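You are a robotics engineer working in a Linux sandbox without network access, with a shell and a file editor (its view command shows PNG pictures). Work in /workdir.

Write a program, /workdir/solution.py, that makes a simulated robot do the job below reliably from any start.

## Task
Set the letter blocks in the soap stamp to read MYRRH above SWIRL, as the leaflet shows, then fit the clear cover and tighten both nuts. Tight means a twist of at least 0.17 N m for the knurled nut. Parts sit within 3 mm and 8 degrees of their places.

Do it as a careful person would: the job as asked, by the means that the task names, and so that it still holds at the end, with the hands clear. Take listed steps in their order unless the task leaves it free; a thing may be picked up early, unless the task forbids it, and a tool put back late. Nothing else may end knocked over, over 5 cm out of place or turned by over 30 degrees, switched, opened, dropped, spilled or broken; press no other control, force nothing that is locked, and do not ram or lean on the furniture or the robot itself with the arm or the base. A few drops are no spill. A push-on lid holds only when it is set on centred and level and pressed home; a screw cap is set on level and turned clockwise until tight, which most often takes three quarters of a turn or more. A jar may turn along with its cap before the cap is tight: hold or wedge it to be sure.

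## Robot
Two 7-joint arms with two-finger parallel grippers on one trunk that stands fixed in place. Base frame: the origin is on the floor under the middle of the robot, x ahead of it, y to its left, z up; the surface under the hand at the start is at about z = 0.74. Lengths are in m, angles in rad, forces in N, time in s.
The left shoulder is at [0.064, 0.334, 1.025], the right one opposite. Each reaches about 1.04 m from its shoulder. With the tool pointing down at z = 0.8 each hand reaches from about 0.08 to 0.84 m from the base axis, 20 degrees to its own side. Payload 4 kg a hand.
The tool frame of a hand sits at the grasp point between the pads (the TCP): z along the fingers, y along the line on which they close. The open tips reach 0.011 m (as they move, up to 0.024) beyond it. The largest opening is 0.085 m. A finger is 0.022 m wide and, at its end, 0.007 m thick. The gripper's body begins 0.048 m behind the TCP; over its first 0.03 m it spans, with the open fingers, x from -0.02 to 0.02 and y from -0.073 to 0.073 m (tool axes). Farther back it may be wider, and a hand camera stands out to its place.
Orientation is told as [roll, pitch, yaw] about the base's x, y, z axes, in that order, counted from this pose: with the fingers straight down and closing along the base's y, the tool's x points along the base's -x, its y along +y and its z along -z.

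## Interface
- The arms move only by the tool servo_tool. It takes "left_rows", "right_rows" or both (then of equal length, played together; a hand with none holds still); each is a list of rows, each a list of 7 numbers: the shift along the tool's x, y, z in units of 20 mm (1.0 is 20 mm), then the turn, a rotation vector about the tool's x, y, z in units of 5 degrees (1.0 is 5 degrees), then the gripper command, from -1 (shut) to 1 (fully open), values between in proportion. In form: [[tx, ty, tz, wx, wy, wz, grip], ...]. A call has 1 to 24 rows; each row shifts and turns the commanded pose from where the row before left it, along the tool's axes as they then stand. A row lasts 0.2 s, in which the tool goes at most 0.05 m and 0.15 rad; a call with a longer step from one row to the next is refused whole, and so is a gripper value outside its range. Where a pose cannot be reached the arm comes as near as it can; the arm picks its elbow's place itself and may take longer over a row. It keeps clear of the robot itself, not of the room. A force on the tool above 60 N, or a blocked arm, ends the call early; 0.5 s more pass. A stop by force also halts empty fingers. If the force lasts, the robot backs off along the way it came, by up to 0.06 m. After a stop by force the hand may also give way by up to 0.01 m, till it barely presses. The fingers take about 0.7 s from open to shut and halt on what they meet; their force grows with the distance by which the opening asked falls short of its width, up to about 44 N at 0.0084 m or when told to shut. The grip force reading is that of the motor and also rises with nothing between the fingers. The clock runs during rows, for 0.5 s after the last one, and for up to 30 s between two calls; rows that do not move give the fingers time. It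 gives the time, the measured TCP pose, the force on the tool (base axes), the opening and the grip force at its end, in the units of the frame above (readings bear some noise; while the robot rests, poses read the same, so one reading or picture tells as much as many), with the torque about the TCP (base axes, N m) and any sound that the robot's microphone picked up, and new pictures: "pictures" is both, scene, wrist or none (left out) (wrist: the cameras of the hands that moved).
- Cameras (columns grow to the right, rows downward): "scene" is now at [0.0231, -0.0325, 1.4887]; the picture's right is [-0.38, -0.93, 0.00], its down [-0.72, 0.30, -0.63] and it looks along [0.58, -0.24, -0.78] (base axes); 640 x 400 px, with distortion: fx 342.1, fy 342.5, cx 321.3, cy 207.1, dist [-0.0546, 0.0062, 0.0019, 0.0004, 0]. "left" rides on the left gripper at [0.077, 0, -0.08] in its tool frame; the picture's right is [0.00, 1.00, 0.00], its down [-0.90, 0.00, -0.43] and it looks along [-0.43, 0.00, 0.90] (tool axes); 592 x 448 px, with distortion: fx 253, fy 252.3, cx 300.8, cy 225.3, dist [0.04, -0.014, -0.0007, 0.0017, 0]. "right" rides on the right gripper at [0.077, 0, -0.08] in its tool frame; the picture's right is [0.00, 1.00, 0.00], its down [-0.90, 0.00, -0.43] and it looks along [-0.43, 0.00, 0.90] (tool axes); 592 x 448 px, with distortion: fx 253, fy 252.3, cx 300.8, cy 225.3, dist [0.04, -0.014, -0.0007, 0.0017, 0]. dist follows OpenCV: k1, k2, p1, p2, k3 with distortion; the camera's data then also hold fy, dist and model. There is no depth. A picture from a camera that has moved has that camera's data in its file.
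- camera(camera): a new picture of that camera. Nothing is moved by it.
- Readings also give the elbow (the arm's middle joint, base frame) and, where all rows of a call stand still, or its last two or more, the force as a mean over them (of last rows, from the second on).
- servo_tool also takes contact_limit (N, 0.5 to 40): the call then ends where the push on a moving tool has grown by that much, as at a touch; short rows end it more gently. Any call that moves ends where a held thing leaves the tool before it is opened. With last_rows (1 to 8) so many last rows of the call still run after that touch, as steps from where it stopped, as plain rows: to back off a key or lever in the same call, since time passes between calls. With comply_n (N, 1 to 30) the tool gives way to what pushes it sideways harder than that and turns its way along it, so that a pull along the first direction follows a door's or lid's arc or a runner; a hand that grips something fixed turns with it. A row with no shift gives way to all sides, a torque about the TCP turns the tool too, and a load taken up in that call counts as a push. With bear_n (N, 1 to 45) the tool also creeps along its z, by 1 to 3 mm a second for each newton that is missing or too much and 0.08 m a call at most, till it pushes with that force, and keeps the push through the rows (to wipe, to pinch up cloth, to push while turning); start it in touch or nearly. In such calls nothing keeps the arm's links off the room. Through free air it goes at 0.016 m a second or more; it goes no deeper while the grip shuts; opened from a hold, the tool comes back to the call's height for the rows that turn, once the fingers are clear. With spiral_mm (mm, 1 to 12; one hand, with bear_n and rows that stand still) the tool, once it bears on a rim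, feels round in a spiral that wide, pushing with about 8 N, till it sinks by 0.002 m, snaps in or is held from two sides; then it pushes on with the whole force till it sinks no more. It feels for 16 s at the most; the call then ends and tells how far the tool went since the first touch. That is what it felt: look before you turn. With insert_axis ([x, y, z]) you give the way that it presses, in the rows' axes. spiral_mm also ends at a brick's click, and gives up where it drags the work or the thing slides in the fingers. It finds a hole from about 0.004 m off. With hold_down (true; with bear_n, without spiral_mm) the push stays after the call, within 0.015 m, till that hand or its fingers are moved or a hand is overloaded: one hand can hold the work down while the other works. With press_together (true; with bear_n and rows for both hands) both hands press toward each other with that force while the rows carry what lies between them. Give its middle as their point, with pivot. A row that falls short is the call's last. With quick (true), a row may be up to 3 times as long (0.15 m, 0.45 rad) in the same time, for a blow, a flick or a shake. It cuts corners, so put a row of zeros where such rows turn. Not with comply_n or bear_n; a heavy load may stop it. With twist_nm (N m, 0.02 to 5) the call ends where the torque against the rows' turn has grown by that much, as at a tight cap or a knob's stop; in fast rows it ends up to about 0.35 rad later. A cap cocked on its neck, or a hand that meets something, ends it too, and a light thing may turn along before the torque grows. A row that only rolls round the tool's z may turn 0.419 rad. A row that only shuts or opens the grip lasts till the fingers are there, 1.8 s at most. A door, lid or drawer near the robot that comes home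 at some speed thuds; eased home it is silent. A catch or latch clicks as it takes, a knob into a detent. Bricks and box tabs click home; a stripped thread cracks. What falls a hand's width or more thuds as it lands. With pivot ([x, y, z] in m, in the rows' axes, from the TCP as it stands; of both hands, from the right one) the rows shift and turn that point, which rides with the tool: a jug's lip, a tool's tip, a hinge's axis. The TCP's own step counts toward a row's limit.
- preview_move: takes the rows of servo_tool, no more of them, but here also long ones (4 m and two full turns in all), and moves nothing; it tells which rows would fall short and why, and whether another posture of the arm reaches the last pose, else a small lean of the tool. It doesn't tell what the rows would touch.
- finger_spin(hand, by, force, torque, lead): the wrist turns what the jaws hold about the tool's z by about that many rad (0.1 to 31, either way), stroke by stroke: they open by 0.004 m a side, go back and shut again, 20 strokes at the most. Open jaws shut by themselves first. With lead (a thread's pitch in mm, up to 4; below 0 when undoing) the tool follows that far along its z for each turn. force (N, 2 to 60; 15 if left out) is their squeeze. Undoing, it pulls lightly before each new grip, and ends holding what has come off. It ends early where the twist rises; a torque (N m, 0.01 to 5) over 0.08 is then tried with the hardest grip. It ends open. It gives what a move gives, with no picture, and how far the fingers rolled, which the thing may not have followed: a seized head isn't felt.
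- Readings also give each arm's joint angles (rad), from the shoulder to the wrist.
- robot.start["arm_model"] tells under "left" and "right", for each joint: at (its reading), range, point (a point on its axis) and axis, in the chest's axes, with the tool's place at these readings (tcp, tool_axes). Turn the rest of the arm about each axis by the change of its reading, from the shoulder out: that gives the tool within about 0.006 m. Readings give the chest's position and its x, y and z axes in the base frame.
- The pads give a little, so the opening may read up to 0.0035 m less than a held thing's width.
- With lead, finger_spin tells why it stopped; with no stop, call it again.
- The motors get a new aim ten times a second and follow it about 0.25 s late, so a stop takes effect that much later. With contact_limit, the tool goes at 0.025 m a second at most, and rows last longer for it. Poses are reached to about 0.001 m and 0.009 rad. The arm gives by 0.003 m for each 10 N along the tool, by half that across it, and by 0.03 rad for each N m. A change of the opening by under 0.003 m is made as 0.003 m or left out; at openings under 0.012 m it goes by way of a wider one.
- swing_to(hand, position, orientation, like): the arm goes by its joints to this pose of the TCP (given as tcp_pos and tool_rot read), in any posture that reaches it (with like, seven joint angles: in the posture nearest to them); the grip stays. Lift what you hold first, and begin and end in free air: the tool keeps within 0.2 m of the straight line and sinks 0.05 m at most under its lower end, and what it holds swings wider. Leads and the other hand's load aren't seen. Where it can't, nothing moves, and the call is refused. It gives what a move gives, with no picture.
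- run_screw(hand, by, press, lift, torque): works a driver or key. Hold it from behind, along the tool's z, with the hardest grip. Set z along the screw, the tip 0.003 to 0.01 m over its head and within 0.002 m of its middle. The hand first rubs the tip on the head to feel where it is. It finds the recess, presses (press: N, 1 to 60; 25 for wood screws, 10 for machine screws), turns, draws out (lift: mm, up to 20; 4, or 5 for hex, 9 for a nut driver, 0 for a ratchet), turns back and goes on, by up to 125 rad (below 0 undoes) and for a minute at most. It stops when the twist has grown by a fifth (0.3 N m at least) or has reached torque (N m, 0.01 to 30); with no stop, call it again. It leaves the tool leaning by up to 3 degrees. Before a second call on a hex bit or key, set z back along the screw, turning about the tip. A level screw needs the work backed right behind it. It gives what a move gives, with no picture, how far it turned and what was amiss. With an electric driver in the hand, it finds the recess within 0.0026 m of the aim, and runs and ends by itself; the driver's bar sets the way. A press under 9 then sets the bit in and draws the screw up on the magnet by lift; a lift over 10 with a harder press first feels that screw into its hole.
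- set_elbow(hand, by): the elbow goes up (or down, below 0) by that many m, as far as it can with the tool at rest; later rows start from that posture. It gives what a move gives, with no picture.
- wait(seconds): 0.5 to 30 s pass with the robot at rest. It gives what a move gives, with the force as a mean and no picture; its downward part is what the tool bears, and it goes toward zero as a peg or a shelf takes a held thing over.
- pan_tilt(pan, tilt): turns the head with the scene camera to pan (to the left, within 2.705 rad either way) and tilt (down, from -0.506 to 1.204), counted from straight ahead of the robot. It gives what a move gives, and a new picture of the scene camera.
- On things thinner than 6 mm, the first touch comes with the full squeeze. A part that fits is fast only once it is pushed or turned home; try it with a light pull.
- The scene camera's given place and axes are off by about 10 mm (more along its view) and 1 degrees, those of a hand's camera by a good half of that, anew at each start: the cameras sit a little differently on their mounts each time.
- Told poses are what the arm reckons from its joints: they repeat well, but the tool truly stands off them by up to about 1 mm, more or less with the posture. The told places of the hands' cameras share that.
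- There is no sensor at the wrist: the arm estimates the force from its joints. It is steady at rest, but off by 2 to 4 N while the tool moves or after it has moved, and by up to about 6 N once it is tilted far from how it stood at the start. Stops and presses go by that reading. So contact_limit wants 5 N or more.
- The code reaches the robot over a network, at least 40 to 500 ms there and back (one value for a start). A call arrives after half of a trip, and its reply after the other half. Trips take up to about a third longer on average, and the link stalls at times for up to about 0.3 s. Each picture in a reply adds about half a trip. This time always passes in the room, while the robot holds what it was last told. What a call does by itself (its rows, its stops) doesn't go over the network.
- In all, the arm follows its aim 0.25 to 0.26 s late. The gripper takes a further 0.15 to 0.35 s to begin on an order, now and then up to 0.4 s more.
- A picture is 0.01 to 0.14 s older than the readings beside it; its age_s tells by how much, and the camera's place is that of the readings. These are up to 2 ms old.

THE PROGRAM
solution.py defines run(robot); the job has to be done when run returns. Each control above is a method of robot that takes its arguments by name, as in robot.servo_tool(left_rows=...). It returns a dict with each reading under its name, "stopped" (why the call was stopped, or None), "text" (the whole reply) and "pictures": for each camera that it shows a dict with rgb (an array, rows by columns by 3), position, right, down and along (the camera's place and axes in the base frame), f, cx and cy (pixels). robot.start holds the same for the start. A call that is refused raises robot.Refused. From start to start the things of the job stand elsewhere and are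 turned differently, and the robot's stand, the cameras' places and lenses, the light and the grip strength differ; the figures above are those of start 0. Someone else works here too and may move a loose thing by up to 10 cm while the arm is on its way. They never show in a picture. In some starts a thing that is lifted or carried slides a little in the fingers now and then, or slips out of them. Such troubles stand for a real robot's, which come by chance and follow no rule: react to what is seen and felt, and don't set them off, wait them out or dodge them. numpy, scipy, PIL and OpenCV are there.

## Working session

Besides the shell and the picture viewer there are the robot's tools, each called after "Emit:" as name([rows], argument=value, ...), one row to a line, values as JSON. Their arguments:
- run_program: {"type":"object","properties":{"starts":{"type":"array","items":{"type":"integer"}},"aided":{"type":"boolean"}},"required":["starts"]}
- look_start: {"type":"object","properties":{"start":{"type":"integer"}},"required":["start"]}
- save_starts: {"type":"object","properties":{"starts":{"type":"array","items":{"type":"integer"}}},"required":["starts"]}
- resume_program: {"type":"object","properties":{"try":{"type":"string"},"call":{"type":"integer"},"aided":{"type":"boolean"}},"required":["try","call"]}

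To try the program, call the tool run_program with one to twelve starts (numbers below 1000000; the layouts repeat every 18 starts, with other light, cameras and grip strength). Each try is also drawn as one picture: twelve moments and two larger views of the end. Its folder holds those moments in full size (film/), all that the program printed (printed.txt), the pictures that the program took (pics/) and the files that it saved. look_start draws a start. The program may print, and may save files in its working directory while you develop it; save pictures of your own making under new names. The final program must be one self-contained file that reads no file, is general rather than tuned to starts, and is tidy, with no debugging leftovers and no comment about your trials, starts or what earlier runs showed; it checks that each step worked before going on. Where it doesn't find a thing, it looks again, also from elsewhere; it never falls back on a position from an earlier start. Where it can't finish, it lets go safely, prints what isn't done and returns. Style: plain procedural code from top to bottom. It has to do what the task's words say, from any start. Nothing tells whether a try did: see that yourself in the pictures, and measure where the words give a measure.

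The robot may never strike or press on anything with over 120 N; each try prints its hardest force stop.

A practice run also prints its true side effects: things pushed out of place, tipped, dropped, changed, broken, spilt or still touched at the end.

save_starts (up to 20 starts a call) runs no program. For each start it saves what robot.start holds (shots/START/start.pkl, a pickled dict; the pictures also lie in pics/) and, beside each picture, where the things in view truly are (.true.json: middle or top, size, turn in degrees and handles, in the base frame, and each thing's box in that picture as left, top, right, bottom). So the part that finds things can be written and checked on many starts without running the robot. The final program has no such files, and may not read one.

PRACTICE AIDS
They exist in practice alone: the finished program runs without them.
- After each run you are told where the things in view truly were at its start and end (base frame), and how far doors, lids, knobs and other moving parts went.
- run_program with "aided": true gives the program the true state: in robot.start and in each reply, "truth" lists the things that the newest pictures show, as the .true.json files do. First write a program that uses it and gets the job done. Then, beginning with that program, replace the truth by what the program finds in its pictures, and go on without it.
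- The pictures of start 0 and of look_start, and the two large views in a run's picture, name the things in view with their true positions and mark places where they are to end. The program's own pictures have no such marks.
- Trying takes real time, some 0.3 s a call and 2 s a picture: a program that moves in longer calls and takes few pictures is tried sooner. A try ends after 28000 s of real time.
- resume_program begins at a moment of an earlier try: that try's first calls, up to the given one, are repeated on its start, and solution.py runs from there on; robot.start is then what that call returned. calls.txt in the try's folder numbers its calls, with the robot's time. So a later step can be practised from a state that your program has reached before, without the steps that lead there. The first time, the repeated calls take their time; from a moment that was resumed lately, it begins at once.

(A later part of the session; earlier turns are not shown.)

```bash
cd /workdir && cat src/p1.py
```

```text
"""Sets the soap stamp to MYRRH above SWIRL, fits the clear cover and tightens both nuts.

The right hand does the work and looks with its own camera; the left hand steadies the stamp.
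Lengths are in metres and angles in radians, unless a name or comment says millimetres.
A place is a pair (origin, rotation matrix) in the base frame.
"""
import functools
import itertools
import math
from collections import Counter
from types import SimpleNamespace

import cv2
import numpy as np
from scipy.ndimage import gaussian_filter1d, grey_erosion, map_coordinates
from scipy.optimize import least_squares
from scipy.spatial.transform import Rotation

MM = 0.001
UP = np.array([0.0, 0.0, 1.0])
TEXT = "MYRRHSWIRL"
TABLE, RACK_TOP, SPARE_TOP, SAFE_HEIGHT = 0.74, 0.756, 0.774, 0.81

# The stamp body: origin in the middle of its top face, x along the lines of text.
BODY_LENGTH, BODY_WIDTH, BODY_HEIGHT = 144 * MM, 70 * MM, 18 * MM
SOCKET_LENGTH, SOCKET_WIDTH = 12.4 * MM, 14.4 * MM
SOCKETS = np.array([[(i % 5 - 2) * 16.5, 18 if i < 5 else -18, 0] for i in range(10)]) * MM
STUDS = np.array([[-58, 0, 0], [58, 0, 0]]) * MM
COLLAR_HEIGHT, STUD_HEIGHT = 16 * MM, 37 * MM
COVER_SEAT, NUT_START, NUT_SEAT = 23 * MM, 46.5 * MM, 41 * MM

# A letter block: origin in the middle of its lettered top, x along the line of text.
HEAD_LENGTH, HEAD_WIDTH, HEAD_HEIGHT, BLOCK_HEIGHT = 15 * MM, 18 * MM, 16 * MM, 28.5 * MM
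SHANK_LENGTH, SHANK_WIDTH, SHANK_END = 11 * MM, 13 * MM, 27 * MM

# The letters on the blocks, spares included, each as one stroke of a pen (millimetres).
STROKES = {
    "A": [(-3.0, -2.4), (0.1, 5.0), (3.2, -2.4), (2.1, -0.3), (-2.1, -0.3)],
    "E": [(2.8, 4.6), (-2.2, 4.6), (-2.2, 1.3), (2.4, 1.3), (-2.2, 1.3), (-2.2, -2.2), (3.0, -2.2)],
    "H": [(-2.7, 4.6), (-2.7, -2.3), (-2.7, 1.3), (2.7, 1.3), (2.7, 4.6), (2.7, -2.3)],
    "I": [(0.0, 4.5), (0.0, -2.3)],
    "L": [(-2.0, 4.5), (-2.0, -2.3), (2.5, -2.3)],
    "M": [(-3.5, -2.4), (-3.2, 4.8), (0.0, -2.1), (3.2, 4.8), (3.5, -2.4)],
    "N": [(-2.7, -2.3), (-2.7, 4.7), (2.7, -2.5), (2.7, 4.6)],
    "O": [(-1.4, 4.5), (1.4, 4.5), (3.2, 2.8), (3.2, -0.6), (1.3, -2.4), (-1.3, -2.4), (-3.2, -0.6),
          (-3.2, 2.8), (-1.4, 4.5)],
    "R": [(-2.6, -2.4), (-2.6, 4.5), (1.2, 4.5), (2.7, 3.6), (2.9, 2.1), (1.3, 0.7), (-2.6, 0.7),
          (0.5, 0.7), (2.9, -2.5)],
    "S": [(2.3, 4.0), (1.0, 4.7), (-1.3, 4.7), (-2.7, 3.6), (-2.2, 2.0), (2.3, 0.7), (2.7, -1.0),
          (1.3, -2.3), (-1.4, -2.3), (-2.9, -1.2)],
    "T": [(-2.7, 4.5), (2.7, 4.5), (0.0, 4.5), (0.0, -2.4)],
    "U": [(-2.7, 4.5), (-2.7, -1.1), (-1.2, -2.3), (1.2, -2.3), (2.7, -1.1), (2.7, 4.5)],
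    "W": [(-4.7, 4.7), (-2.5, -2.6), (0.0, 4.8), (2.5, -2.6), (4.7, 4.7)],
    "Y": [(-2.7, 4.7), (0.0, 0.5), (0.0, -2.3), (0.0, 0.5), (2.7, 4.7)]}
BAR_OFFSET = 6.7 * MM

# The cover: origin in the middle of the plate's top face, x along its length.
COVER_LENGTH, COVER_WIDTH, COVER_THICKNESS = 144 * MM, 66 * MM, 6 * MM
HANDLE_LENGTH, HANDLE_WIDTH, HANDLE_HEIGHT = 38 * MM, 12 * MM, 24 * MM

# A nut: origin in the middle of its top face.
NUT_RADIUS, BOSS_RADIUS, BORE_RADIUS = 12.3 * MM, 7.5 * MM, 3 * MM
NUT_HEIGHT, KNURL_HEIGHT = 16 * MM, 11 * MM
NUT_PITCH, NUT_TORQUE = 1 * MM, 0.17

# The ways in which a fallen part can rest: how far its top leans toward x, and its turn about its own axis (degrees).
RESTS = {"block": {"face": (90, 90), "side": (90, 0), "top": (180, 0)},
         "nut": {"cone": (46, 0), "rim": (90, 0), "top": (180, 0)},
         "cover": {}}
MATERIAL = {"block": "cream", "spare": "cream", "nut": "dim", "cover": "wood"}

# The leaflets lean back at the far side of the table. The shelves keep behind and to the right of this corner.
LEAFLET_LEAN = math.radians(30)
SHELF_CORNER = (0.25, -0.5)

FINGERS_DOWN = np.diag([-1.0, 1.0, -1.0])
CAMERA_MOUNT = [0.077, 0, -0.08]
FULL_OPENING, SPIN_SWEEP = 0.085, 2.5
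UPPER_ARM, FOREARM, WRIST_TO_TCP = 0.4208, 0.3143, 0.3095

state = SimpleNamespace()


class Mishap(Exception):
    """A step went wrong and has to be begun again."""


class GiveUp(Exception):
    """The job cannot be finished."""


# ---------------------------------------------------------------- geometry

def about_z(angle):
    return Rotation.from_rotvec(angle * UP).as_matrix()


def about_y(angle):
    return Rotation.from_rotvec([0, angle, 0]).as_matrix()


def turns_round(count):
    return np.arange(count) * 2 * math.pi / count


def wrap(angle):
    return (angle + math.pi) % (2 * math.pi) - math.pi


def heading(vector):
    return math.atan2(vector[1], vector[0])


def flat_distance(a, b):
    return math.hypot(a[0] - b[0], a[1] - b[1])


def turn_between(first, second):
    return Rotation.from_matrix(second @ first.T).as_rotvec()


def to_base(place, points):
    return place[0] + np.asarray(points) @ place[1].T


def to_local(place, points):
    return (np.asarray(points) - place[0]) @ place[1]


def within(outer, inner):
    """A place given in the axes of the place outer, as a place in the base frame."""
    return to_base(outer, inner[0]), outer[1] @ inner[1]


def inverse(place):
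    return -place[0] @ place[1], place[1].T


def apart(first, second):
    """The distance and the angle between two places."""
    return np.linalg.norm(first[0] - second[0]), np.linalg.norm(turn_between(first[1], second[1]))


def level_place(x, y, z, yaw):
    return np.array([x, y, z]), about_z(yaw)


def raised(place, height):
    return place[0] + height * UP, place[1]


def drawn_back(tool, distance):
    return tool[0] - distance * tool[1][:, 2], tool[1]


def tool_frame(yaw, lean=0.0):
    """Fingers down with the camera behind them as seen along yaw; a lean above 0 lifts the camera."""
    return about_z(yaw) @ about_y(lean) @ FINGERS_DOWN


def yaw_and_lean(rotation):
    """The inverse of tool_frame."""
    return heading(rotation[:, 1]) - math.pi / 2, math.atan2(rotation[2, 0], -rotation[2, 2])


def box(xs, ys, zs):
    return np.array(list(itertools.product(xs, ys, zs)), float)


def drum(radius, zs, sides=24):
    return np.array([[radius * math.cos(a), radius * math.sin(a), z] for a in turns_round(sides) for z in zs])


# ---------------------------------------------------------------- the arms

def height_error(hand="right"):
    """By how much the hand's position reads too high. This is known only for the right hand."""
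    return UP * (state.errors[6] if hand == "right" else 0.0)


def tool_place(hand="right"):
    rotation = Rotation.from_euler("xyz", state.reading[hand + "_tool_rot"]).as_matrix()
    return state.reading[hand + "_tcp_pos"] - height_error(hand), rotation @ FINGERS_DOWN


def joints(hand):
    return np.array(state.reading[hand + "_joint angles"])


def opening(hand="right"):
    return state.reading[hand + "_width"]


def tip_reach(width):
    """How far the finger tips stand beyond the TCP at this opening."""
    return 0.0105 + math.sqrt(0.0571 ** 2 - (0.0376 - (FULL_OPENING - width) / 2) ** 2) - 0.0433


def shoulder(hand):
    return state.chest + state.arms[hand]["point"][1]


def forward_kinematics(hand, angles):
    """The tool's place, and a point on and the axis of each joint."""
    arm = state.arms[hand]
    turns = Rotation.from_rotvec(arm["axis"] * (angles - arm["at"])[:, None]).as_matrix()
    rotation, shift, points, axes = np.eye(3), state.chest, [], []
    for turn, point, axis in zip(turns, arm["point"], arm["axis"]):
        points.append(shift + rotation @ point)
        axes.append(rotation @ axis)
        shift = shift + rotation @ (point - turn @ point)
        rotation = rotation @ turn
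    place = shift + rotation @ arm["tcp"], rotation @ arm["tool_axes"].T
    return place, np.array(points), np.array(axes)


def error_and_jacobian(hand, angles, place):
    """The shift and turn that would take the tool to this place, and how each joint shifts and turns the tool."""
    reached, points, axes = forward_kinematics(hand, angles)
    return (np.r_[place[0] - reached[0], turn_between(reached[1], place[1])],
            np.vstack([np.cross(axes, reached[0] - points).T, axes.T]))


def inverse_kinematics(hand, place, swivel):
    """Elbow-up joint angles for the tool's place with joint 3 at swivel, or None."""
    wrist = place[0] - WRIST_TO_TCP * place[1][:, 2] - shoulder(hand)
    reach = np.linalg.norm(wrist)
    if not 0.24 < reach < UPPER_ARM + FOREARM - 0.008:
        return None
    bend = math.acos((reach ** 2 - UPPER_ARM ** 2 - FOREARM ** 2) / (2 * UPPER_ARM * FOREARM))
    tilt = math.acos(wrist[2] / reach) - math.atan2(FOREARM * math.sin(bend),
                                                    UPPER_ARM + FOREARM * math.cos(bend))
    azimuth = heading(wrist) if hand == "right" else -heading(wrist)
    angles = np.array([azimuth, tilt, 0, bend, 0, max(0.3, math.pi - tilt - bend), 0])
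    reached, _, axes = forward_kinematics(hand, angles)
    angles[6] = turn_between(reached[1], place[1]) @ axes[6]
    for _ in range(40):
        error, jacobian = error_and_jacobian(hand, angles, place)
        error, jacobian = np.r_[error, swivel - angles[2]], np.vstack([jacobian, np.eye(7)[2]])
        if np.abs(error).max() < 1e-4:
            return wrap(angles)
        step = np.linalg.solve(jacobian.T @ jacobian + 1e-6 * np.eye(7), jacobian.T @ error)
        angles = angles + step * min(1.0, 0.4 / np.abs(step).max())
    return None


def posture_ok(hand, angles, elbow_room=0.39):
    """Within the joints' ranges, with the wrist off the trunk, and with elbow and wrist away from the shelves."""
    if angles is None:
        return False
    limits = state.arms[hand]["range"]
    margin = np.array([0.1, 0.1, 0.1, 0.06, 0.15, 0.1, 0.15])
    if (angles < limits[:, 0] + margin).any() or (angles > limits[:, 1] - margin).any():
        return False
    elbow, wrist = forward_kinematics(hand, angles)[1][[3, 5]]
    return (abs(elbow[1]) < elbow_room + 1.5 * max(0.0, elbow[0] - 0.3) and abs(angles[5]) > 0.15
            and flat_distance(wrist, state.chest) > 0.29 and np.linalg.norm((wrist[:2] - SHELF_CORNER).clip(0)) > 0.08)


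def good_stretch(angles, way):
    """How many places of a way the right arm passes in a good posture, if rows take it there from these angles."""
    for count, place in enumerate(way):
        for _ in range(2):
            error, jacobian = error_and_jacobian("right", angles, place)
            angles = angles + np.linalg.lstsq(jacobian, error, rcond=None)[0]
        if not posture_ok("right", angles, 0.41):
            return count
    return len(way)


def wrist_stays_bent(place):
    """Whether the right wrist is far from straight at this place. Near to that, rows swing the elbow far out."""
    angles = inverse_kinematics("right", place, 0.0)
    return angles is not None and math.cos(angles[4]) * math.sin(angles[5]) > 0.15


def find_posture(hand, places):
    """Joint angles for the first of these places from which the others can be reached too."""
    for swivel in (0.3, 0.6, 0.0, 0.9, -0.3, 1.2):
        first = inverse_kinematics(hand, places[0], swivel)
        if not posture_ok(hand, first):
            continue
        others = (inverse_kinematics(hand, place, swivel) for place in places[1:])
        if all(posture_ok(hand, q) and np.abs(q - first).max() < 1.0 for q in others):
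            return first
    return None


def take_reading(reply):
    """Keeps the readings, and notices when the load has left the fingers."""
    state.reading = {**state.reading, **reply}
    if state.load and (opening() < state.load.width - 7 * MM or "left the" in (reply["stopped"] or "")):
        state.lost_at, state.load, state.aim["right"] = tool_place()[0], None, tool_place()
        raise Mishap("the part slipped out of the fingers")
    return reply


def servo(hand, rows, **options):
    rows = [[float(value) for value in row] for row in rows]
    return take_reading(state.robot.servo_tool(**{hand + "_rows": rows}, **options))


def still_row(hand):
    return [0, 0, 0, 0, 0, 0, state.grip[hand]]


def set_opening(width, hand="right"):
    state.grip[hand] = min(1.0, 2 * width / FULL_OPENING - 1)
    servo(hand, [still_row(hand)])


def rows_between(first, second, step):
    """The equal shifts and turns, each in the tool's own axes, that lead from one place to another."""
    shift = to_local(first, second[0])
    turn = Rotation.from_matrix(first[1].T @ second[1]).as_rotvec()
    count = max(1, math.ceil(np.linalg.norm(shift) / step), math.ceil(np.linalg.norm(turn) / 0.13))
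    turned = Rotation.from_rotvec(np.outer(np.arange(count) / count, turn)).as_matrix()
    return [[*(shift @ axes / count / 0.02), *(np.degrees(turn / count) / 5)] for axes in turned]


def glide(*places, hand="right", step=0.015, **options):
    """Moves the tool on straight lines through these places. True if it was not stopped."""
    rows = [row + [state.grip[hand]] for first, second in zip([state.aim[hand], *places], places)
            for row in rows_between(first, second, step)]
    for first in range(0, len(rows), 24):
        if servo(hand, rows[first:first + 24], **options)["stopped"]:
            state.aim[hand] = tool_place(hand)
            return False
    state.aim[hand] = places[-1]
    return True


def swing(hand, place, angles):
    """Goes by the joints to this place and posture. True if the tool got there."""
    orientation = Rotation.from_matrix(place[1] @ FINGERS_DOWN).as_euler("xyz")
    try:
        reply = state.robot.swing_to(hand=hand, position=(place[0] + height_error(hand)).tolist(),
                                     orientation=orientation.tolist(), like=angles.tolist())
    except state.robot.Refused as refusal:
        log("swing refused:", refusal)
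        return False
    take_reading(reply)
    arrived = np.linalg.norm(tool_place(hand)[0] - place[0]) < 0.004 and not reply["stopped"]
    state.aim[hand] = place if arrived else tool_place(hand)
    return arrived


def begin(robot):
    start = robot.start
    state.robot, state.reading = robot, dict(start)
    state.chest = np.array(start["chest position"])
    state.arms = {hand: {key: np.array(value, float) for key, value in arm.items()}
                  for hand, arm in start["arm_model"].items()}
    # The errors: the camera's shift and turn on its mount, and by how much the arm's heights read too high.
    state.errors, state.camera_offset, state.calibrated = np.zeros(7), np.zeros(3), False
    state.aim = {hand: tool_place(hand) for hand in ("left", "right")}
    state.grip = {"left": 1.0, "right": 1.0}
    state.leaflets, state.things = [], []
    state.wood, state.racks = np.zeros((2, *MAP.shape[:2]), np.uint8)
    state.body, state.filled, state.covered, state.nutted = None, [], False, []
    state.load, state.lost_at, state.misses, state.looks_left = None, None, 0, 160
```

```bash
cd /workdir && cat src/p6.py
```

```text
# ---------------------------------------------------------------- moving about

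def hand_solids(width):
    """Boxes, in the tool frame, that enclose the gripper and its camera."""
    tip, inner = tip_reach(width), width / 2
    pad = box((-0.011, 0.011), (inner, inner + 0.008), (tip - 0.038, tip))
    return [pad, pad * [1, -1, 1],
            box((-0.016, 0.016), (-inner - 0.028, inner + 0.028), (-0.05, tip - 0.034)),
            box((-0.022, 0.022), (-0.075, 0.075), (-0.085, -0.04)),
            box((-0.056, 0.1), (-0.046, 0.046), (-0.12, -0.083))]


def box_distance(points, corners):
    outside = np.maximum(corners.min(0) - points, points - corners.max(0)).clip(0)
    return np.linalg.norm(outside, axis=1).min(initial=1.0)


def hand_clearance(place, width, points):
    """How far the gripper at this place stays from these points and from the leaflets."""
    solids, local = hand_solids(width), to_local(place, points)
    return min([box_distance(local, solid) for solid in solids]
               + [leaflet_clearance(to_base(place, np.vstack(solids))).min()])


def moving_solids(hand):
    """The gripper and its load, in the tool frame."""
    return hand_solids(opening(hand)) + (state.load.solids if state.load and hand == "right" else [])


def outline(place, hand="right"):
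    return to_base(place, np.vstack(moving_solids(hand)))


def hovering(place, hand="right"):
    """The place above this one at which the hand and its load are over all that stands on the table."""
    return raised(place, max(0.0, SAFE_HEIGHT - outline(place, hand)[:, 2].min()))


def rise(hand="right"):
    if hovering(state.aim[hand], hand)[0][2] > state.aim[hand][0][2] + 2 * MM:
        glide(hovering(state.aim[hand], hand), hand=hand)


def swept(hand, first, last):
    """Where the corners of the hand and its load pass on a swing from one posture to another."""
    return np.vstack([outline(forward_kinematics(hand, angles)[0], hand)
                      for angles in np.linspace(first, last, 14)[1:-1]])


def dips(hand, angles):
    """Whether a swing to this posture would take the hand or its load down among the things on the table."""
    return swept(hand, joints(hand), angles)[:, 2].min() < SAFE_HEIGHT - 4 * MM


def travel(place, hand="right", then=()):
    """Takes the tool over the table to a place, in a posture that also suits the places that follow.

    Where the direct swing is not clear, it goes by way of a place high over the table.
    """
    angles = find_posture(hand, [place, *then])
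    if angles is None or leaflet_clearance(outline(place, hand)).min() < 5 * MM:
        return False
    rise(hand)
    if dips(hand, angles) or leaflet_clearance(swept(hand, joints(hand), angles)).min() < 0.012:
        detour = find_posture(hand, [(np.array([0.5, shoulder(hand)[1], 0.96]), tool_frame(math.pi))])
        detour[6] = (joints(hand)[6] + angles[6]) / 2
        for _ in range(4):
            if dips(hand, detour):
                glide(raised(state.aim[hand], 0.03), hand=hand)
        swing(hand, forward_kinematics(hand, detour)[0], detour)
    for height in (0.03, 0.06, 0.09, 0.12) if dips(hand, angles) else ():
        above = inverse_kinematics(hand, raised(place, height), angles[2])
        if posture_ok(hand, above) and not dips(hand, above):
            return swing(hand, raised(place, height), above) and glide(place, hand=hand)
    return swing(hand, place, angles)


def park(hand):
    travel((np.array([0.38, 0.3 if hand == "left" else -0.42, 1.03]), tool_frame(math.pi)), hand)


# ---------------------------------------------------------------- carrying

def cheapest_way(costs, start, goal):
    """The cells, as row and column, from start to goal along which the costs add up to the least."""
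    diagonal = np.array([[0.4, 0, 0.4], [0, 0, 0], [0.4, 0, 0.4]])
    to_go = np.full(costs.shape, np.inf)
    to_go[goal] = 0
    for _ in range(sum(costs.shape)):
        to_go = np.minimum(to_go, grey_erosion(to_go, structure=-diagonal, mode="nearest") + costs)
    to_go, way = np.pad(to_go, 1, constant_values=np.inf), [start]
    while way[-1] != goal:
        row, column = way[-1]
        down, across = divmod((to_go[row:row + 3, column:column + 3] + diagonal).argmin(), 3)
        way.append((row + down - 1, column + across - 1))
    return way


def way_over_table(heights, start, goal):
    """Points from start to goal that keep, where they can, to bare table within easy reach."""
    spots = MAP[::4, ::4]
    radius = round(np.abs(corners_of(state.load.thing)[:, 1]).max() / MAP_CELL) + 4
    beneath = cv2.dilate(heights, cv2.getStructuringElement(cv2.MORPH_ELLIPSE, (2 * radius + 1,) * 2))[::4, ::4]
    x, y = spots[..., 0], spots[..., 1]
    outlying = (x > 0.66) | (y > -0.02) | (np.linalg.norm((spots - shoulder("right"))[..., :2], axis=2) > 0.62)
    costs = (1 + 3 * outlying + 9 * ((x < 0.34) | (y < -0.72))
             + 3 * (beneath > 0) + 4 * (beneath > TABLE + BLOCK_HEIGHT + 2 * MM))
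    first, last = (tuple(np.clip(map_cells(point)[::-1] // 4, 0, np.array(costs.shape) - 1)) for point in (start, goal))
    way = [spots[cell][:2] for cell in cheapest_way(costs, first, last)]
    return np.vstack([start[:2], gaussian_filter1d(way, 1.5, axis=0, mode="nearest")[2:-2], goal[:2]])


def least_height(tool, heights):
    """The height at which the tool, otherwise placed so, has the hand and its load just on these heights."""
    lifts = []
    for solid in moving_solids("right"):
        corners, footprint = to_base(tool, solid), np.zeros(heights.shape, np.uint8)
        cv2.fillConvexPoly(footprint, cv2.convexHull(map_cells(corners)), 1)
        lifts.append(heights[footprint > 0].max(initial=TABLE) - corners[:, 2].min())
    return tool[0][2] + max(lifts)


def low_way(goal, angles):
    """Tool places that take the load to just over its goal, no higher than they must be, ending in this posture."""
    start, offset = state.aim["right"], state.load.hold[0]
    heights = height_map(state.load.thing, SPARE_TOP)
    way = way_over_table(heights, to_base(start, offset), to_base(goal, offset))

    # The tool turns the way round that its joints allow, on the part of the way that is far from the leaflets.
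    between = [forward_kinematics("right", q)[0][1] for q in np.linspace(joints("right"), angles, 12)]
    bearings = np.unwrap([yaw_and_lean(rotation) for rotation in (start[1], *between, goal[1])], axis=0)
    shares = np.r_[0, np.cumsum((np.maximum(way[1:, 0], way[:-1, 0]) < 0.65) + 1e-3)]
    stages = np.c_[way, bearings[0] + np.outer(shares / shares[-1], bearings[-1] - bearings[0])]
    along = np.r_[0, np.cumsum(np.linalg.norm(np.diff(stages, axis=0) * [1, 1, 0.12, 0.12], axis=1) + 1e-9)]
    even = np.linspace(0, along[-1], math.ceil(along[-1] / 0.014) + 1)
    tools = []
    for x, y, yaw, lean in zip(*(np.interp(even, along, column) for column in stages.T)):
        tools.append((np.array([x, y, TABLE]) - tool_frame(yaw, lean) @ offset, tool_frame(yaw, lean)))

    # Low things may have been overlooked while blocks are still about, and to the left of the work area.
    bare = np.where((MAP[..., 1] > -0.02) | (state.load.thing.kind == "block"), TABLE + 0.021, TABLE + 0.007)
    heights = np.maximum(cv2.dilate(heights, np.ones((7, 7), np.uint8)) + 0.012, bare)
    needed = np.array([least_height(tool, heights) for tool in tools])
    needed[-1] = max(needed[-1], goal[0][2] + 5 * MM)
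    ramps = needed - 1.5 * (np.abs(even[:, None] - even) - 0.014).clip(0)
    return [(np.r_[tool[0][:2], z], tool[1]) for tool, z in zip(tools, ramps.max(1))]


def follow(way):
    """Glides along a way, with halts to swing the elbow round where the posture would get bad. True if it got there."""
    for _ in range(6):
        count = max(1, good_stretch(joints("right"), way))
        here = way[count - 1]
        glide(*way[:count], here, here, step=0.026)
        distance, angle = apart(tool_place(), here)
        way, now = way[count:], joints("right")
        log("carried", count, len(way), ((tool_place()[0] - here[0]) / MM).round(1), round(angle, 3), now.round(1))
        if distance > 2 * MM or angle > 0.03:
            return False
        if not way:
            return True
        postures = [inverse_kinematics("right", here, now[2] + swivel) for swivel in (0.3, -0.3)]
        postures = [q for q in postures if posture_ok("right", q, 0.41) and np.abs(q - now).max() < 1.0]
        if not postures or not swing("right", here, max(postures, key=lambda q: good_stretch(q, way))):
            return False
    return False


def carry(goal):
    """Takes the load to just over this place of the tool, low down so that it cannot fall far. True if it got there."""
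    angles = find_posture("right", [raised(goal, 0.065), goal])
    if angles is None:
        return False
    way = low_way(goal, angles)
    if all(leaflet_clearance(outline(place)).min() > 3 * MM for place in way) and follow(way):
        return True
    log("high carry")
    return travel(hovering(goal), then=[goal])


# ---------------------------------------------------------------- taking things and putting them down

def grip_spot(thing, turn):
    """Where a thing is pinched, in axes turned so; its width there; and the level that the tips stay over."""
    if thing.rest != "upright":
        corners = corners_of(thing, about_z(-turn))
        low, high = corners.min(0), corners.max(0)
        return (low + high) / 2 * [1, 1, 0], high[1] - low[1], low[2]
    height, length, width, floor = {"block": (-5.5 * MM, HEAD_LENGTH, HEAD_WIDTH, -BLOCK_HEIGHT),
                                    "nut": (-5.5 * MM, 2 * NUT_RADIUS, 2 * NUT_RADIUS, -NUT_HEIGHT),
                                    "cover": (11.5 * MM, HANDLE_LENGTH, HANDLE_WIDTH, 0.0),
                                    "body": (-4 * MM, BODY_LENGTH, BODY_WIDTH, -BODY_HEIGHT)}[thing.kind]
    return height * UP, width if abs(math.sin(turn)) < 0.5 else length, floor


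def make_grasp(thing, turn, lean, shift=0.0):
    """The grasp with the tool turned so against the thing, and shifted in the direction of that turn."""
    spot, width, floor = grip_spot(thing, turn)
    rotation = tool_frame(turn, lean)
    tip = about_z(turn) @ (spot + [shift, 0, 0]) + 5.5 * MM * rotation[:, 2]
    tip[2] = max(tip[2], floor + 2.5 * MM + 11 * MM * abs(math.sin(lean)))
    tool = within(thing.place, drawn_back((tip, rotation), tip_reach(width)))
    return SimpleNamespace(tool=tool, width=width, lean=lean, turn=turn, shift=shift,
                           opening=min(FULL_OPENING, width + (11 if thing.kind in ("block", "nut") else 26) * MM))


def upright_grasps(thing):
    """The grasps with which a thing can be fitted. A block is taken off its middle, away from its neighbour."""
    shifts = {"block": [4 * MM], "body": [0.0, 0.012, -0.012, 0.024, -0.024]}.get(thing.kind, [0.0])
    return [make_grasp(thing, turn, 0.0, shift * math.cos(turn))
            for shift in shifts for turn in turns_round(12 if thing.kind == "nut" else 2)]


def watch_place(grasp):
    """The tool drawn back along the fingers, from where the camera has the thing in sight."""
    lowest = to_base(grasp.tool, np.vstack(hand_solids(grasp.opening)))[:, 2].min()
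    return drawn_back(grasp.tool, max(0.06, (SAFE_HEIGHT - lowest) / math.cos(grasp.lean)))


def best_grasp(thing, grasps, least_room=0.0):
    """Of the grasps that have room and are in reach, the one with the most room and the least turning.

    When several tries in a row have missed, the next best ones get their turn.
    """
    points = obstacles(thing.place[0], thing)
    for grasp in grasps:
        grasp.room = hand_clearance(grasp.tool, grasp.opening, points)
    ranked = sorted(grasps, key=lambda grasp: (-round(min(grasp.room, 8 * MM), 3), abs(grasp.shift),
                                               apart(grasp.tool, tool_place())[1]))
    usable = (grasp for grasp in ranked if grasp.room > least_room + 0.5 * MM
              and find_posture("right", [watch_place(grasp), grasp.tool, raised(grasp.tool, 0.07)]) is not None)
    choices = list(itertools.islice(usable, state.misses // 2 + 1))
    return choices[state.misses // 2 % len(choices)] if choices else None


def any_grasp(thing):
    """A grasp with which a thing can be brought to a better spot, or None: the plainest one that has room."""
    counts = {"block": [4], "nut": [2, 12] if thing.rest in ("cone", "rim") else [12]}.get(thing.kind, [2])
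    for least_room, count, lean in itertools.product((3 * MM, 0.0), counts, (0.0, 0.2, 0.35, 0.5, 0.65, 0.8)):
        grasps = [make_grasp(thing, turn, lean, shift) for turn in turns_round(count) for shift in (0, 5 * MM, -5 * MM)]
        grasp = best_grasp(thing, grasps, least_room)
        if grasp:
            return grasp
    return None


def seen_again(thing, view):
    """The thing as this view shows it, turned like before if it has like sides; None if it is not there."""
    if thing.kind == "body":
        return stamp() if refit_body(view) else None
    forget(thing)
    for other in note(view):
        alike = (other.kind, other.letter, other.rest) == (thing.kind, thing.letter, thing.rest)
        if alike and flat_distance(other.place[0], thing.place[0]) < 0.02:
            if thing.kind == "cover" and other.place[1][:, 0] @ thing.place[1][:, 0] < 0:
                other.place = other.place[0], about_z(math.pi) @ other.place[1]
            return other
    state.lost_at = thing.place[0]
    return None


def take(thing, grasp):
    """Grips a thing, an upright one after a look from close by. False if it was not as expected."""
    state.misses += 1
    rise()
    set_opening(grasp.opening)
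    if not travel(watch_place(grasp), then=[grasp.tool, raised(grasp.tool, 0.07)]):
        raise Mishap("the hand did not get to the part")
    if thing.rest == "upright":
        planned, thing = grasp, seen_again(thing, look())
        if thing is None:
            return False
        grasp = make_grasp(thing, planned.turn, planned.lean, planned.shift)
        distance, angle = apart(grasp.tool, planned.tool)
        if distance > 0.012 or angle > 0.2:
            return False
    glide(drawn_back(grasp.tool, 0.025))
    state.lost_at = thing.place[0]
    forget(thing)
    if not glide(grasp.tool, step=0.005, contact_limit=8):
        blocked = apart(tool_place(), grasp.tool)[0] > 5 * MM
        glide(drawn_back(state.aim["right"], 1.5 * MM))
        if blocked and thing.kind != "body" and shift_blindly(thing.kind):
            return False
        if blocked:
            raise Mishap("the fingers met something on their way down")
    at_grip = tool_place()
    set_opening(0.0)
    if abs(opening() - grasp.width) > 3.5 * MM:
        raise Mishap("the fingers did not close on the part as they should")
    hold = within(inverse(grasp.tool), thing.place)
    hold[0][[0, 2]] = to_local(at_grip, thing.place[0])[[0, 2]]
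    pick_up(thing, hold)
    return True


def pick_up(thing, hold):
    """Notes that the fingers hold this thing, at this place of the tool frame."""
    state.load = SimpleNamespace(thing=thing, hold=hold, width=opening(), solids=solids_of(moved(thing, hold)))
    state.lost_at, state.misses = None, 0


def tool_for(place):
    """The tool's place that brings the load to this place."""
    return within(place, inverse(state.load.hold))


def release():
    width, state.load = state.load.width, None
    set_opening(width + 8 * MM)
    rise()


def free_places(wanted, tipping):
    """Level places for the load, tipped so, that have room all round; those near the wanted spot first."""
    corners = corners_of(state.load.thing, tipping)
    spots = np.array(list(itertools.product(np.arange(0.385, 0.59, 0.02), np.arange(-0.56, -0.09, 0.02))))
    for spot in sorted(spots, key=lambda spot: flat_distance(spot, wanted)):
        points = obstacles(spot, state.load.thing)
        places = [level_place(*spot, TABLE - corners[:, 2].min(), yaw) for yaw in turns_round(12)]
        tools = [tool_for((place[0], place[1] @ tipping)) for place in places]
        for place, tool in sorted(zip(places, tools), key=lambda pair: apart(pair[1], tool_place())[1]):
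            if (box_distance(to_local(place, points)[:, :2], corners[:, :2]) > 0.03
                    and hand_clearance(tool, state.load.width + 8 * MM, points) > 8 * MM and wrist_stays_bent(tool)):
                yield place, tool


def put_down(suits=lambda place: True, tipping=np.eye(3), wanted=None):
    """Sets the load, tipped so, on a free spot that suits, near the wanted one or else near by. Then looks at it."""
    thing = state.load.thing
    for place, tool in free_places(wanted or tool_place()[0], tipping):
        if suits(place) and carry(tool):
            lowest = to_base(tool, np.vstack(hand_solids(opening())))[:, 2].min()
            glide(raised(tool, TABLE + MM - lowest), step=0.002, contact_limit=6)
            release()
            state.body = place if thing.kind == "body" else state.body
            state.lost_at = place[0]
            note(look_at(moved(thing, place)))
            return
    raise Mishap("there is no room to put the part down")


def bring_nearer(thing, suits):
    """Carries a thing, in whatever grasp reaches it, to a free spot that suits."""
    grasp = any_grasp(thing)
    if grasp is None:
        forget(thing)
        state.lost_at = thing.place[0]
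        if not pinch(thing.kind, thing.place[0], heading(thing.place[1][:, 0])):
            raise Mishap("a part cannot be reached")
    elif take(thing, grasp):
        put_down(lambda place: suits(moved(thing, place)))


def shift_blindly(kind):
    """Closes the fingers on a part that lies in an unknown way, and sets it down on a free spot. True if it did."""
    width = opening()
    set_opening(0.0)
    log("pinched", tool_place()[0].round(4), opening())
    if opening() < 8 * MM:
        set_opening(width)
        return False
    tips = to_base(tool_place(), tip_reach(opening()) * UP)
    place = tips + (0 if kind == "cover" else 0.012) * UP, about_z(yaw_and_lean(tool_place()[1])[0])
    pick_up(make_thing(kind, None), within(inverse(tool_place()), place))
    glide(raised(state.aim["right"], 0.035), step=0.005)
    put_down()
    return True


def pinch(kind, point, yaw):
    """Feels for a part at this point, as low down as the known things round it allow. True if it was set aside."""
    state.misses += 1
    points, choices = obstacles(point, None), []
    turns = np.radians([0, 180] if kind == "cover" else [0, 180, 90, 270, 45, 135, 225, 315])
    shifts = np.array([0, 3, -3, 6, -6, 9, -9]) * MM
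    for width, turn, shift in itertools.product([0.04, 0.03] if kind == "block" else [0.04], turns, shifts):
        spot = within(level_place(*point[:2], 0, yaw + turn), level_place(shift, 0, 0, 0))
        gaps = (np.abs(to_local(spot, points)[:, :2]) - [0.011, width / 2 + 0.008]).max(1)
        floors = [points[gaps < margin * MM, 2].max(initial=TABLE) for margin in (0.5, 2, 4)]
        tool = spot[0] + (floors[0] + 2.5 * MM + tip_reach(0.0)) * UP, tool_frame(yaw + turn)
        choices.append((floors, width, tool))
    for _, width, tool in sorted(choices, key=lambda choice: choice[0]):
        if travel(raised(tool, 0.08), then=[tool]):
            set_opening(width)
            log("pinch", tool[0].round(4), np.degrees(yaw_and_lean(tool[1])[0]).round(), width)
            if not glide(tool, step=0.005, contact_limit=6):
                glide(raised(state.aim["right"], 3 * MM))
            return shift_blindly(kind)
    return False


# ---------------------------------------------------------------- getting hold of parts, fallen ones too

def tipping_grasp(thing, least_room):
    """A steeply leaning grasp of a fallen part, whose closing line it can be tipped about; or None."""
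    shift = 7 * MM if thing.rest not in ("top", "cone") else 9 * MM if thing.kind == "block" else 0.0
    turns = turns_round(1 if thing.rest != "top" else 4 if thing.kind == "block" else 12)
    return best_grasp(thing, [make_grasp(thing, turn, math.radians(50), shift) for turn in turns], least_room)


def seen_close_by(fallen):
    """A fallen part as a new look shows it, if need be a second one from the side; None if it is not there."""
    for aside in (0.0, 0.05):
        forget(fallen)
        for seen in note(look_at(fallen, aside)):
            near = flat_distance(seen.place[0], fallen.place[0]) < 0.025
            if near and seen.kind == fallen.kind and seen.rest != "upright":
                return seen
    return None


def raise_up(thing):
    """One step toward standing a fallen part up: tips it over, or lays it where there is room for that."""
    thing = seen_close_by(thing)
    if thing is None:
        return
    grasp = tipping_grasp(thing, 3 * MM) if state.misses < 2 else None
    if grasp is None:
        bring_nearer(thing, lambda laid: tipping_grasp(laid, 10 * MM))
    elif take(thing, grasp):
        angle = math.radians(min(90, RESTS[thing.kind][thing.rest][0]))
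        put_down(tipping=about_y(-angle) @ about_z(-grasp.turn))


def look_alikes(view, kind):
    """The solids of the leaflets, and of the known things that are of much the same colour as parts of this kind."""
    lean = about_y(LEAFLET_LEAN)
    solids = [to_base(foot, box((0,), (-half, half), (0, 0.1)) @ lean.T) for foot, half in state.leaflets]
    solids += [solid for thing in state.things if MATERIAL[thing.kind] == MATERIAL[kind] for solid in solids_of(thing)]
    if kind == "block":
        solids += stud_solids(state.body)
        seats = {slot: seat_place(state.body, slot) for slot in state.filled}
        solids += [block_solids(seat)[0] for slot, seat in seats.items()
                   if block_is_set(view, slot) or not in_sight(view, seat[0])]
    return solids + [solid for end in state.nutted for solid in nut_solids(nut_place(state.body, end))]


def find_stray(view, kind, near):
    """The middle and the heading of the densest patch near by that looks like such a part, however it lies; or None."""
    grid = plane_grid(0.09, 0.09, MM) + [*near[:2], SPARE_TOP]
    image = rectify(view, materials(view)[MATERIAL[kind]] * (1 - hidden_mask(view, look_alikes(view, kind))), grid)
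    density = smooth(image * (1 - (kind == "cover") * remap(state.racks, map_cells(grid))), 7)
    peak = grid.reshape(-1, 3)[density.argmax()]
    log("stray", peak.round(3), density.max().round(2))
    if density.max() < (0.3 if kind == "block" else 0.42):
        return None
    _, labels = cv2.connectedComponents((smooth(image, 1.5) > 0.4).astype(np.uint8))
    distances = np.linalg.norm(grid - peak, axis=2)
    label = np.bincount(labels[(labels > 0) & (distances < 0.012)], minlength=1).argmax()
    points = grid[(labels == label) & (distances < 0.02)]
    return peak, min(np.radians(range(0, 180, 5)), key=lambda yaw: np.ptp(points @ about_z(yaw)[:, 1]))


def rescue(kind, have_it):
    """Looks where a part was lost, and sets it aside if it lies on or against something. True if that helped."""
    for _ in range(2):
        view = look_over(state.lost_at)
        note(view)
        stray = None if have_it() else find_stray(view, kind, state.lost_at)
        if stray is None:
            return have_it()
        state.lost_at = stray[0]
    return pinch(kind, stray[0], stray[1] + state.misses // 2 * math.pi / 4 * (kind != "cover"))


def gather(kind):
    """Sees to it that all parts of a kind that are still to be fitted are known, and stand upright on the table."""
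    def fallen():
        return [thing for thing in state.things if thing.kind == kind and thing.rest != "upright"]

    def have_it():
        return bool(fallen()) or not parts_missing(kind)

    for _ in range(15):
        if not parts_missing(kind):
            return
        hint = state.body[0] if state.lost_at is None else state.lost_at
        if fallen():
            raise_up(best_of(fallen()))
        elif state.lost_at is None or not any(rescue(kind, have_it) for _ in range(3)):
            search(have_it, hint)
            state.lost_at = hint
    raise GiveUp(f"a {kind} was not found")


def fitting_grasp(thing, goals):
    """A grasp with which the thing can be brought straight to one of the goals, or None."""
    def leads_to(grasp, goal):
        tool = within(goal, within(inverse(thing.place), grasp.tool))
        return find_posture("right", [raised(tool, 0.065), tool]) is not None

    return best_grasp(thing, [grasp for grasp in upright_grasps(thing) if any(leads_to(grasp, goal) for goal in goals)])


def fetch(kind, letter, goals):
    """Gets such a part into the fingers, held so that it can go to one of the goals."""
    for _ in range(8):
        gather(kind)
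        parts = [thing for thing in state.things if (thing.kind, thing.letter, thing.rest) == (kind, letter, "upright")]
        thing = min(parts, key=lambda thing: flat_distance(thing.place[0], state.body[0]))
        grasp = fitting_grasp(thing, goals)
        if grasp is None:
            bring_nearer(thing, lambda laid: fitting_grasp(laid, goals))
        elif take(thing, grasp):
            return
    raise Mishap("the part could not be taken")
```

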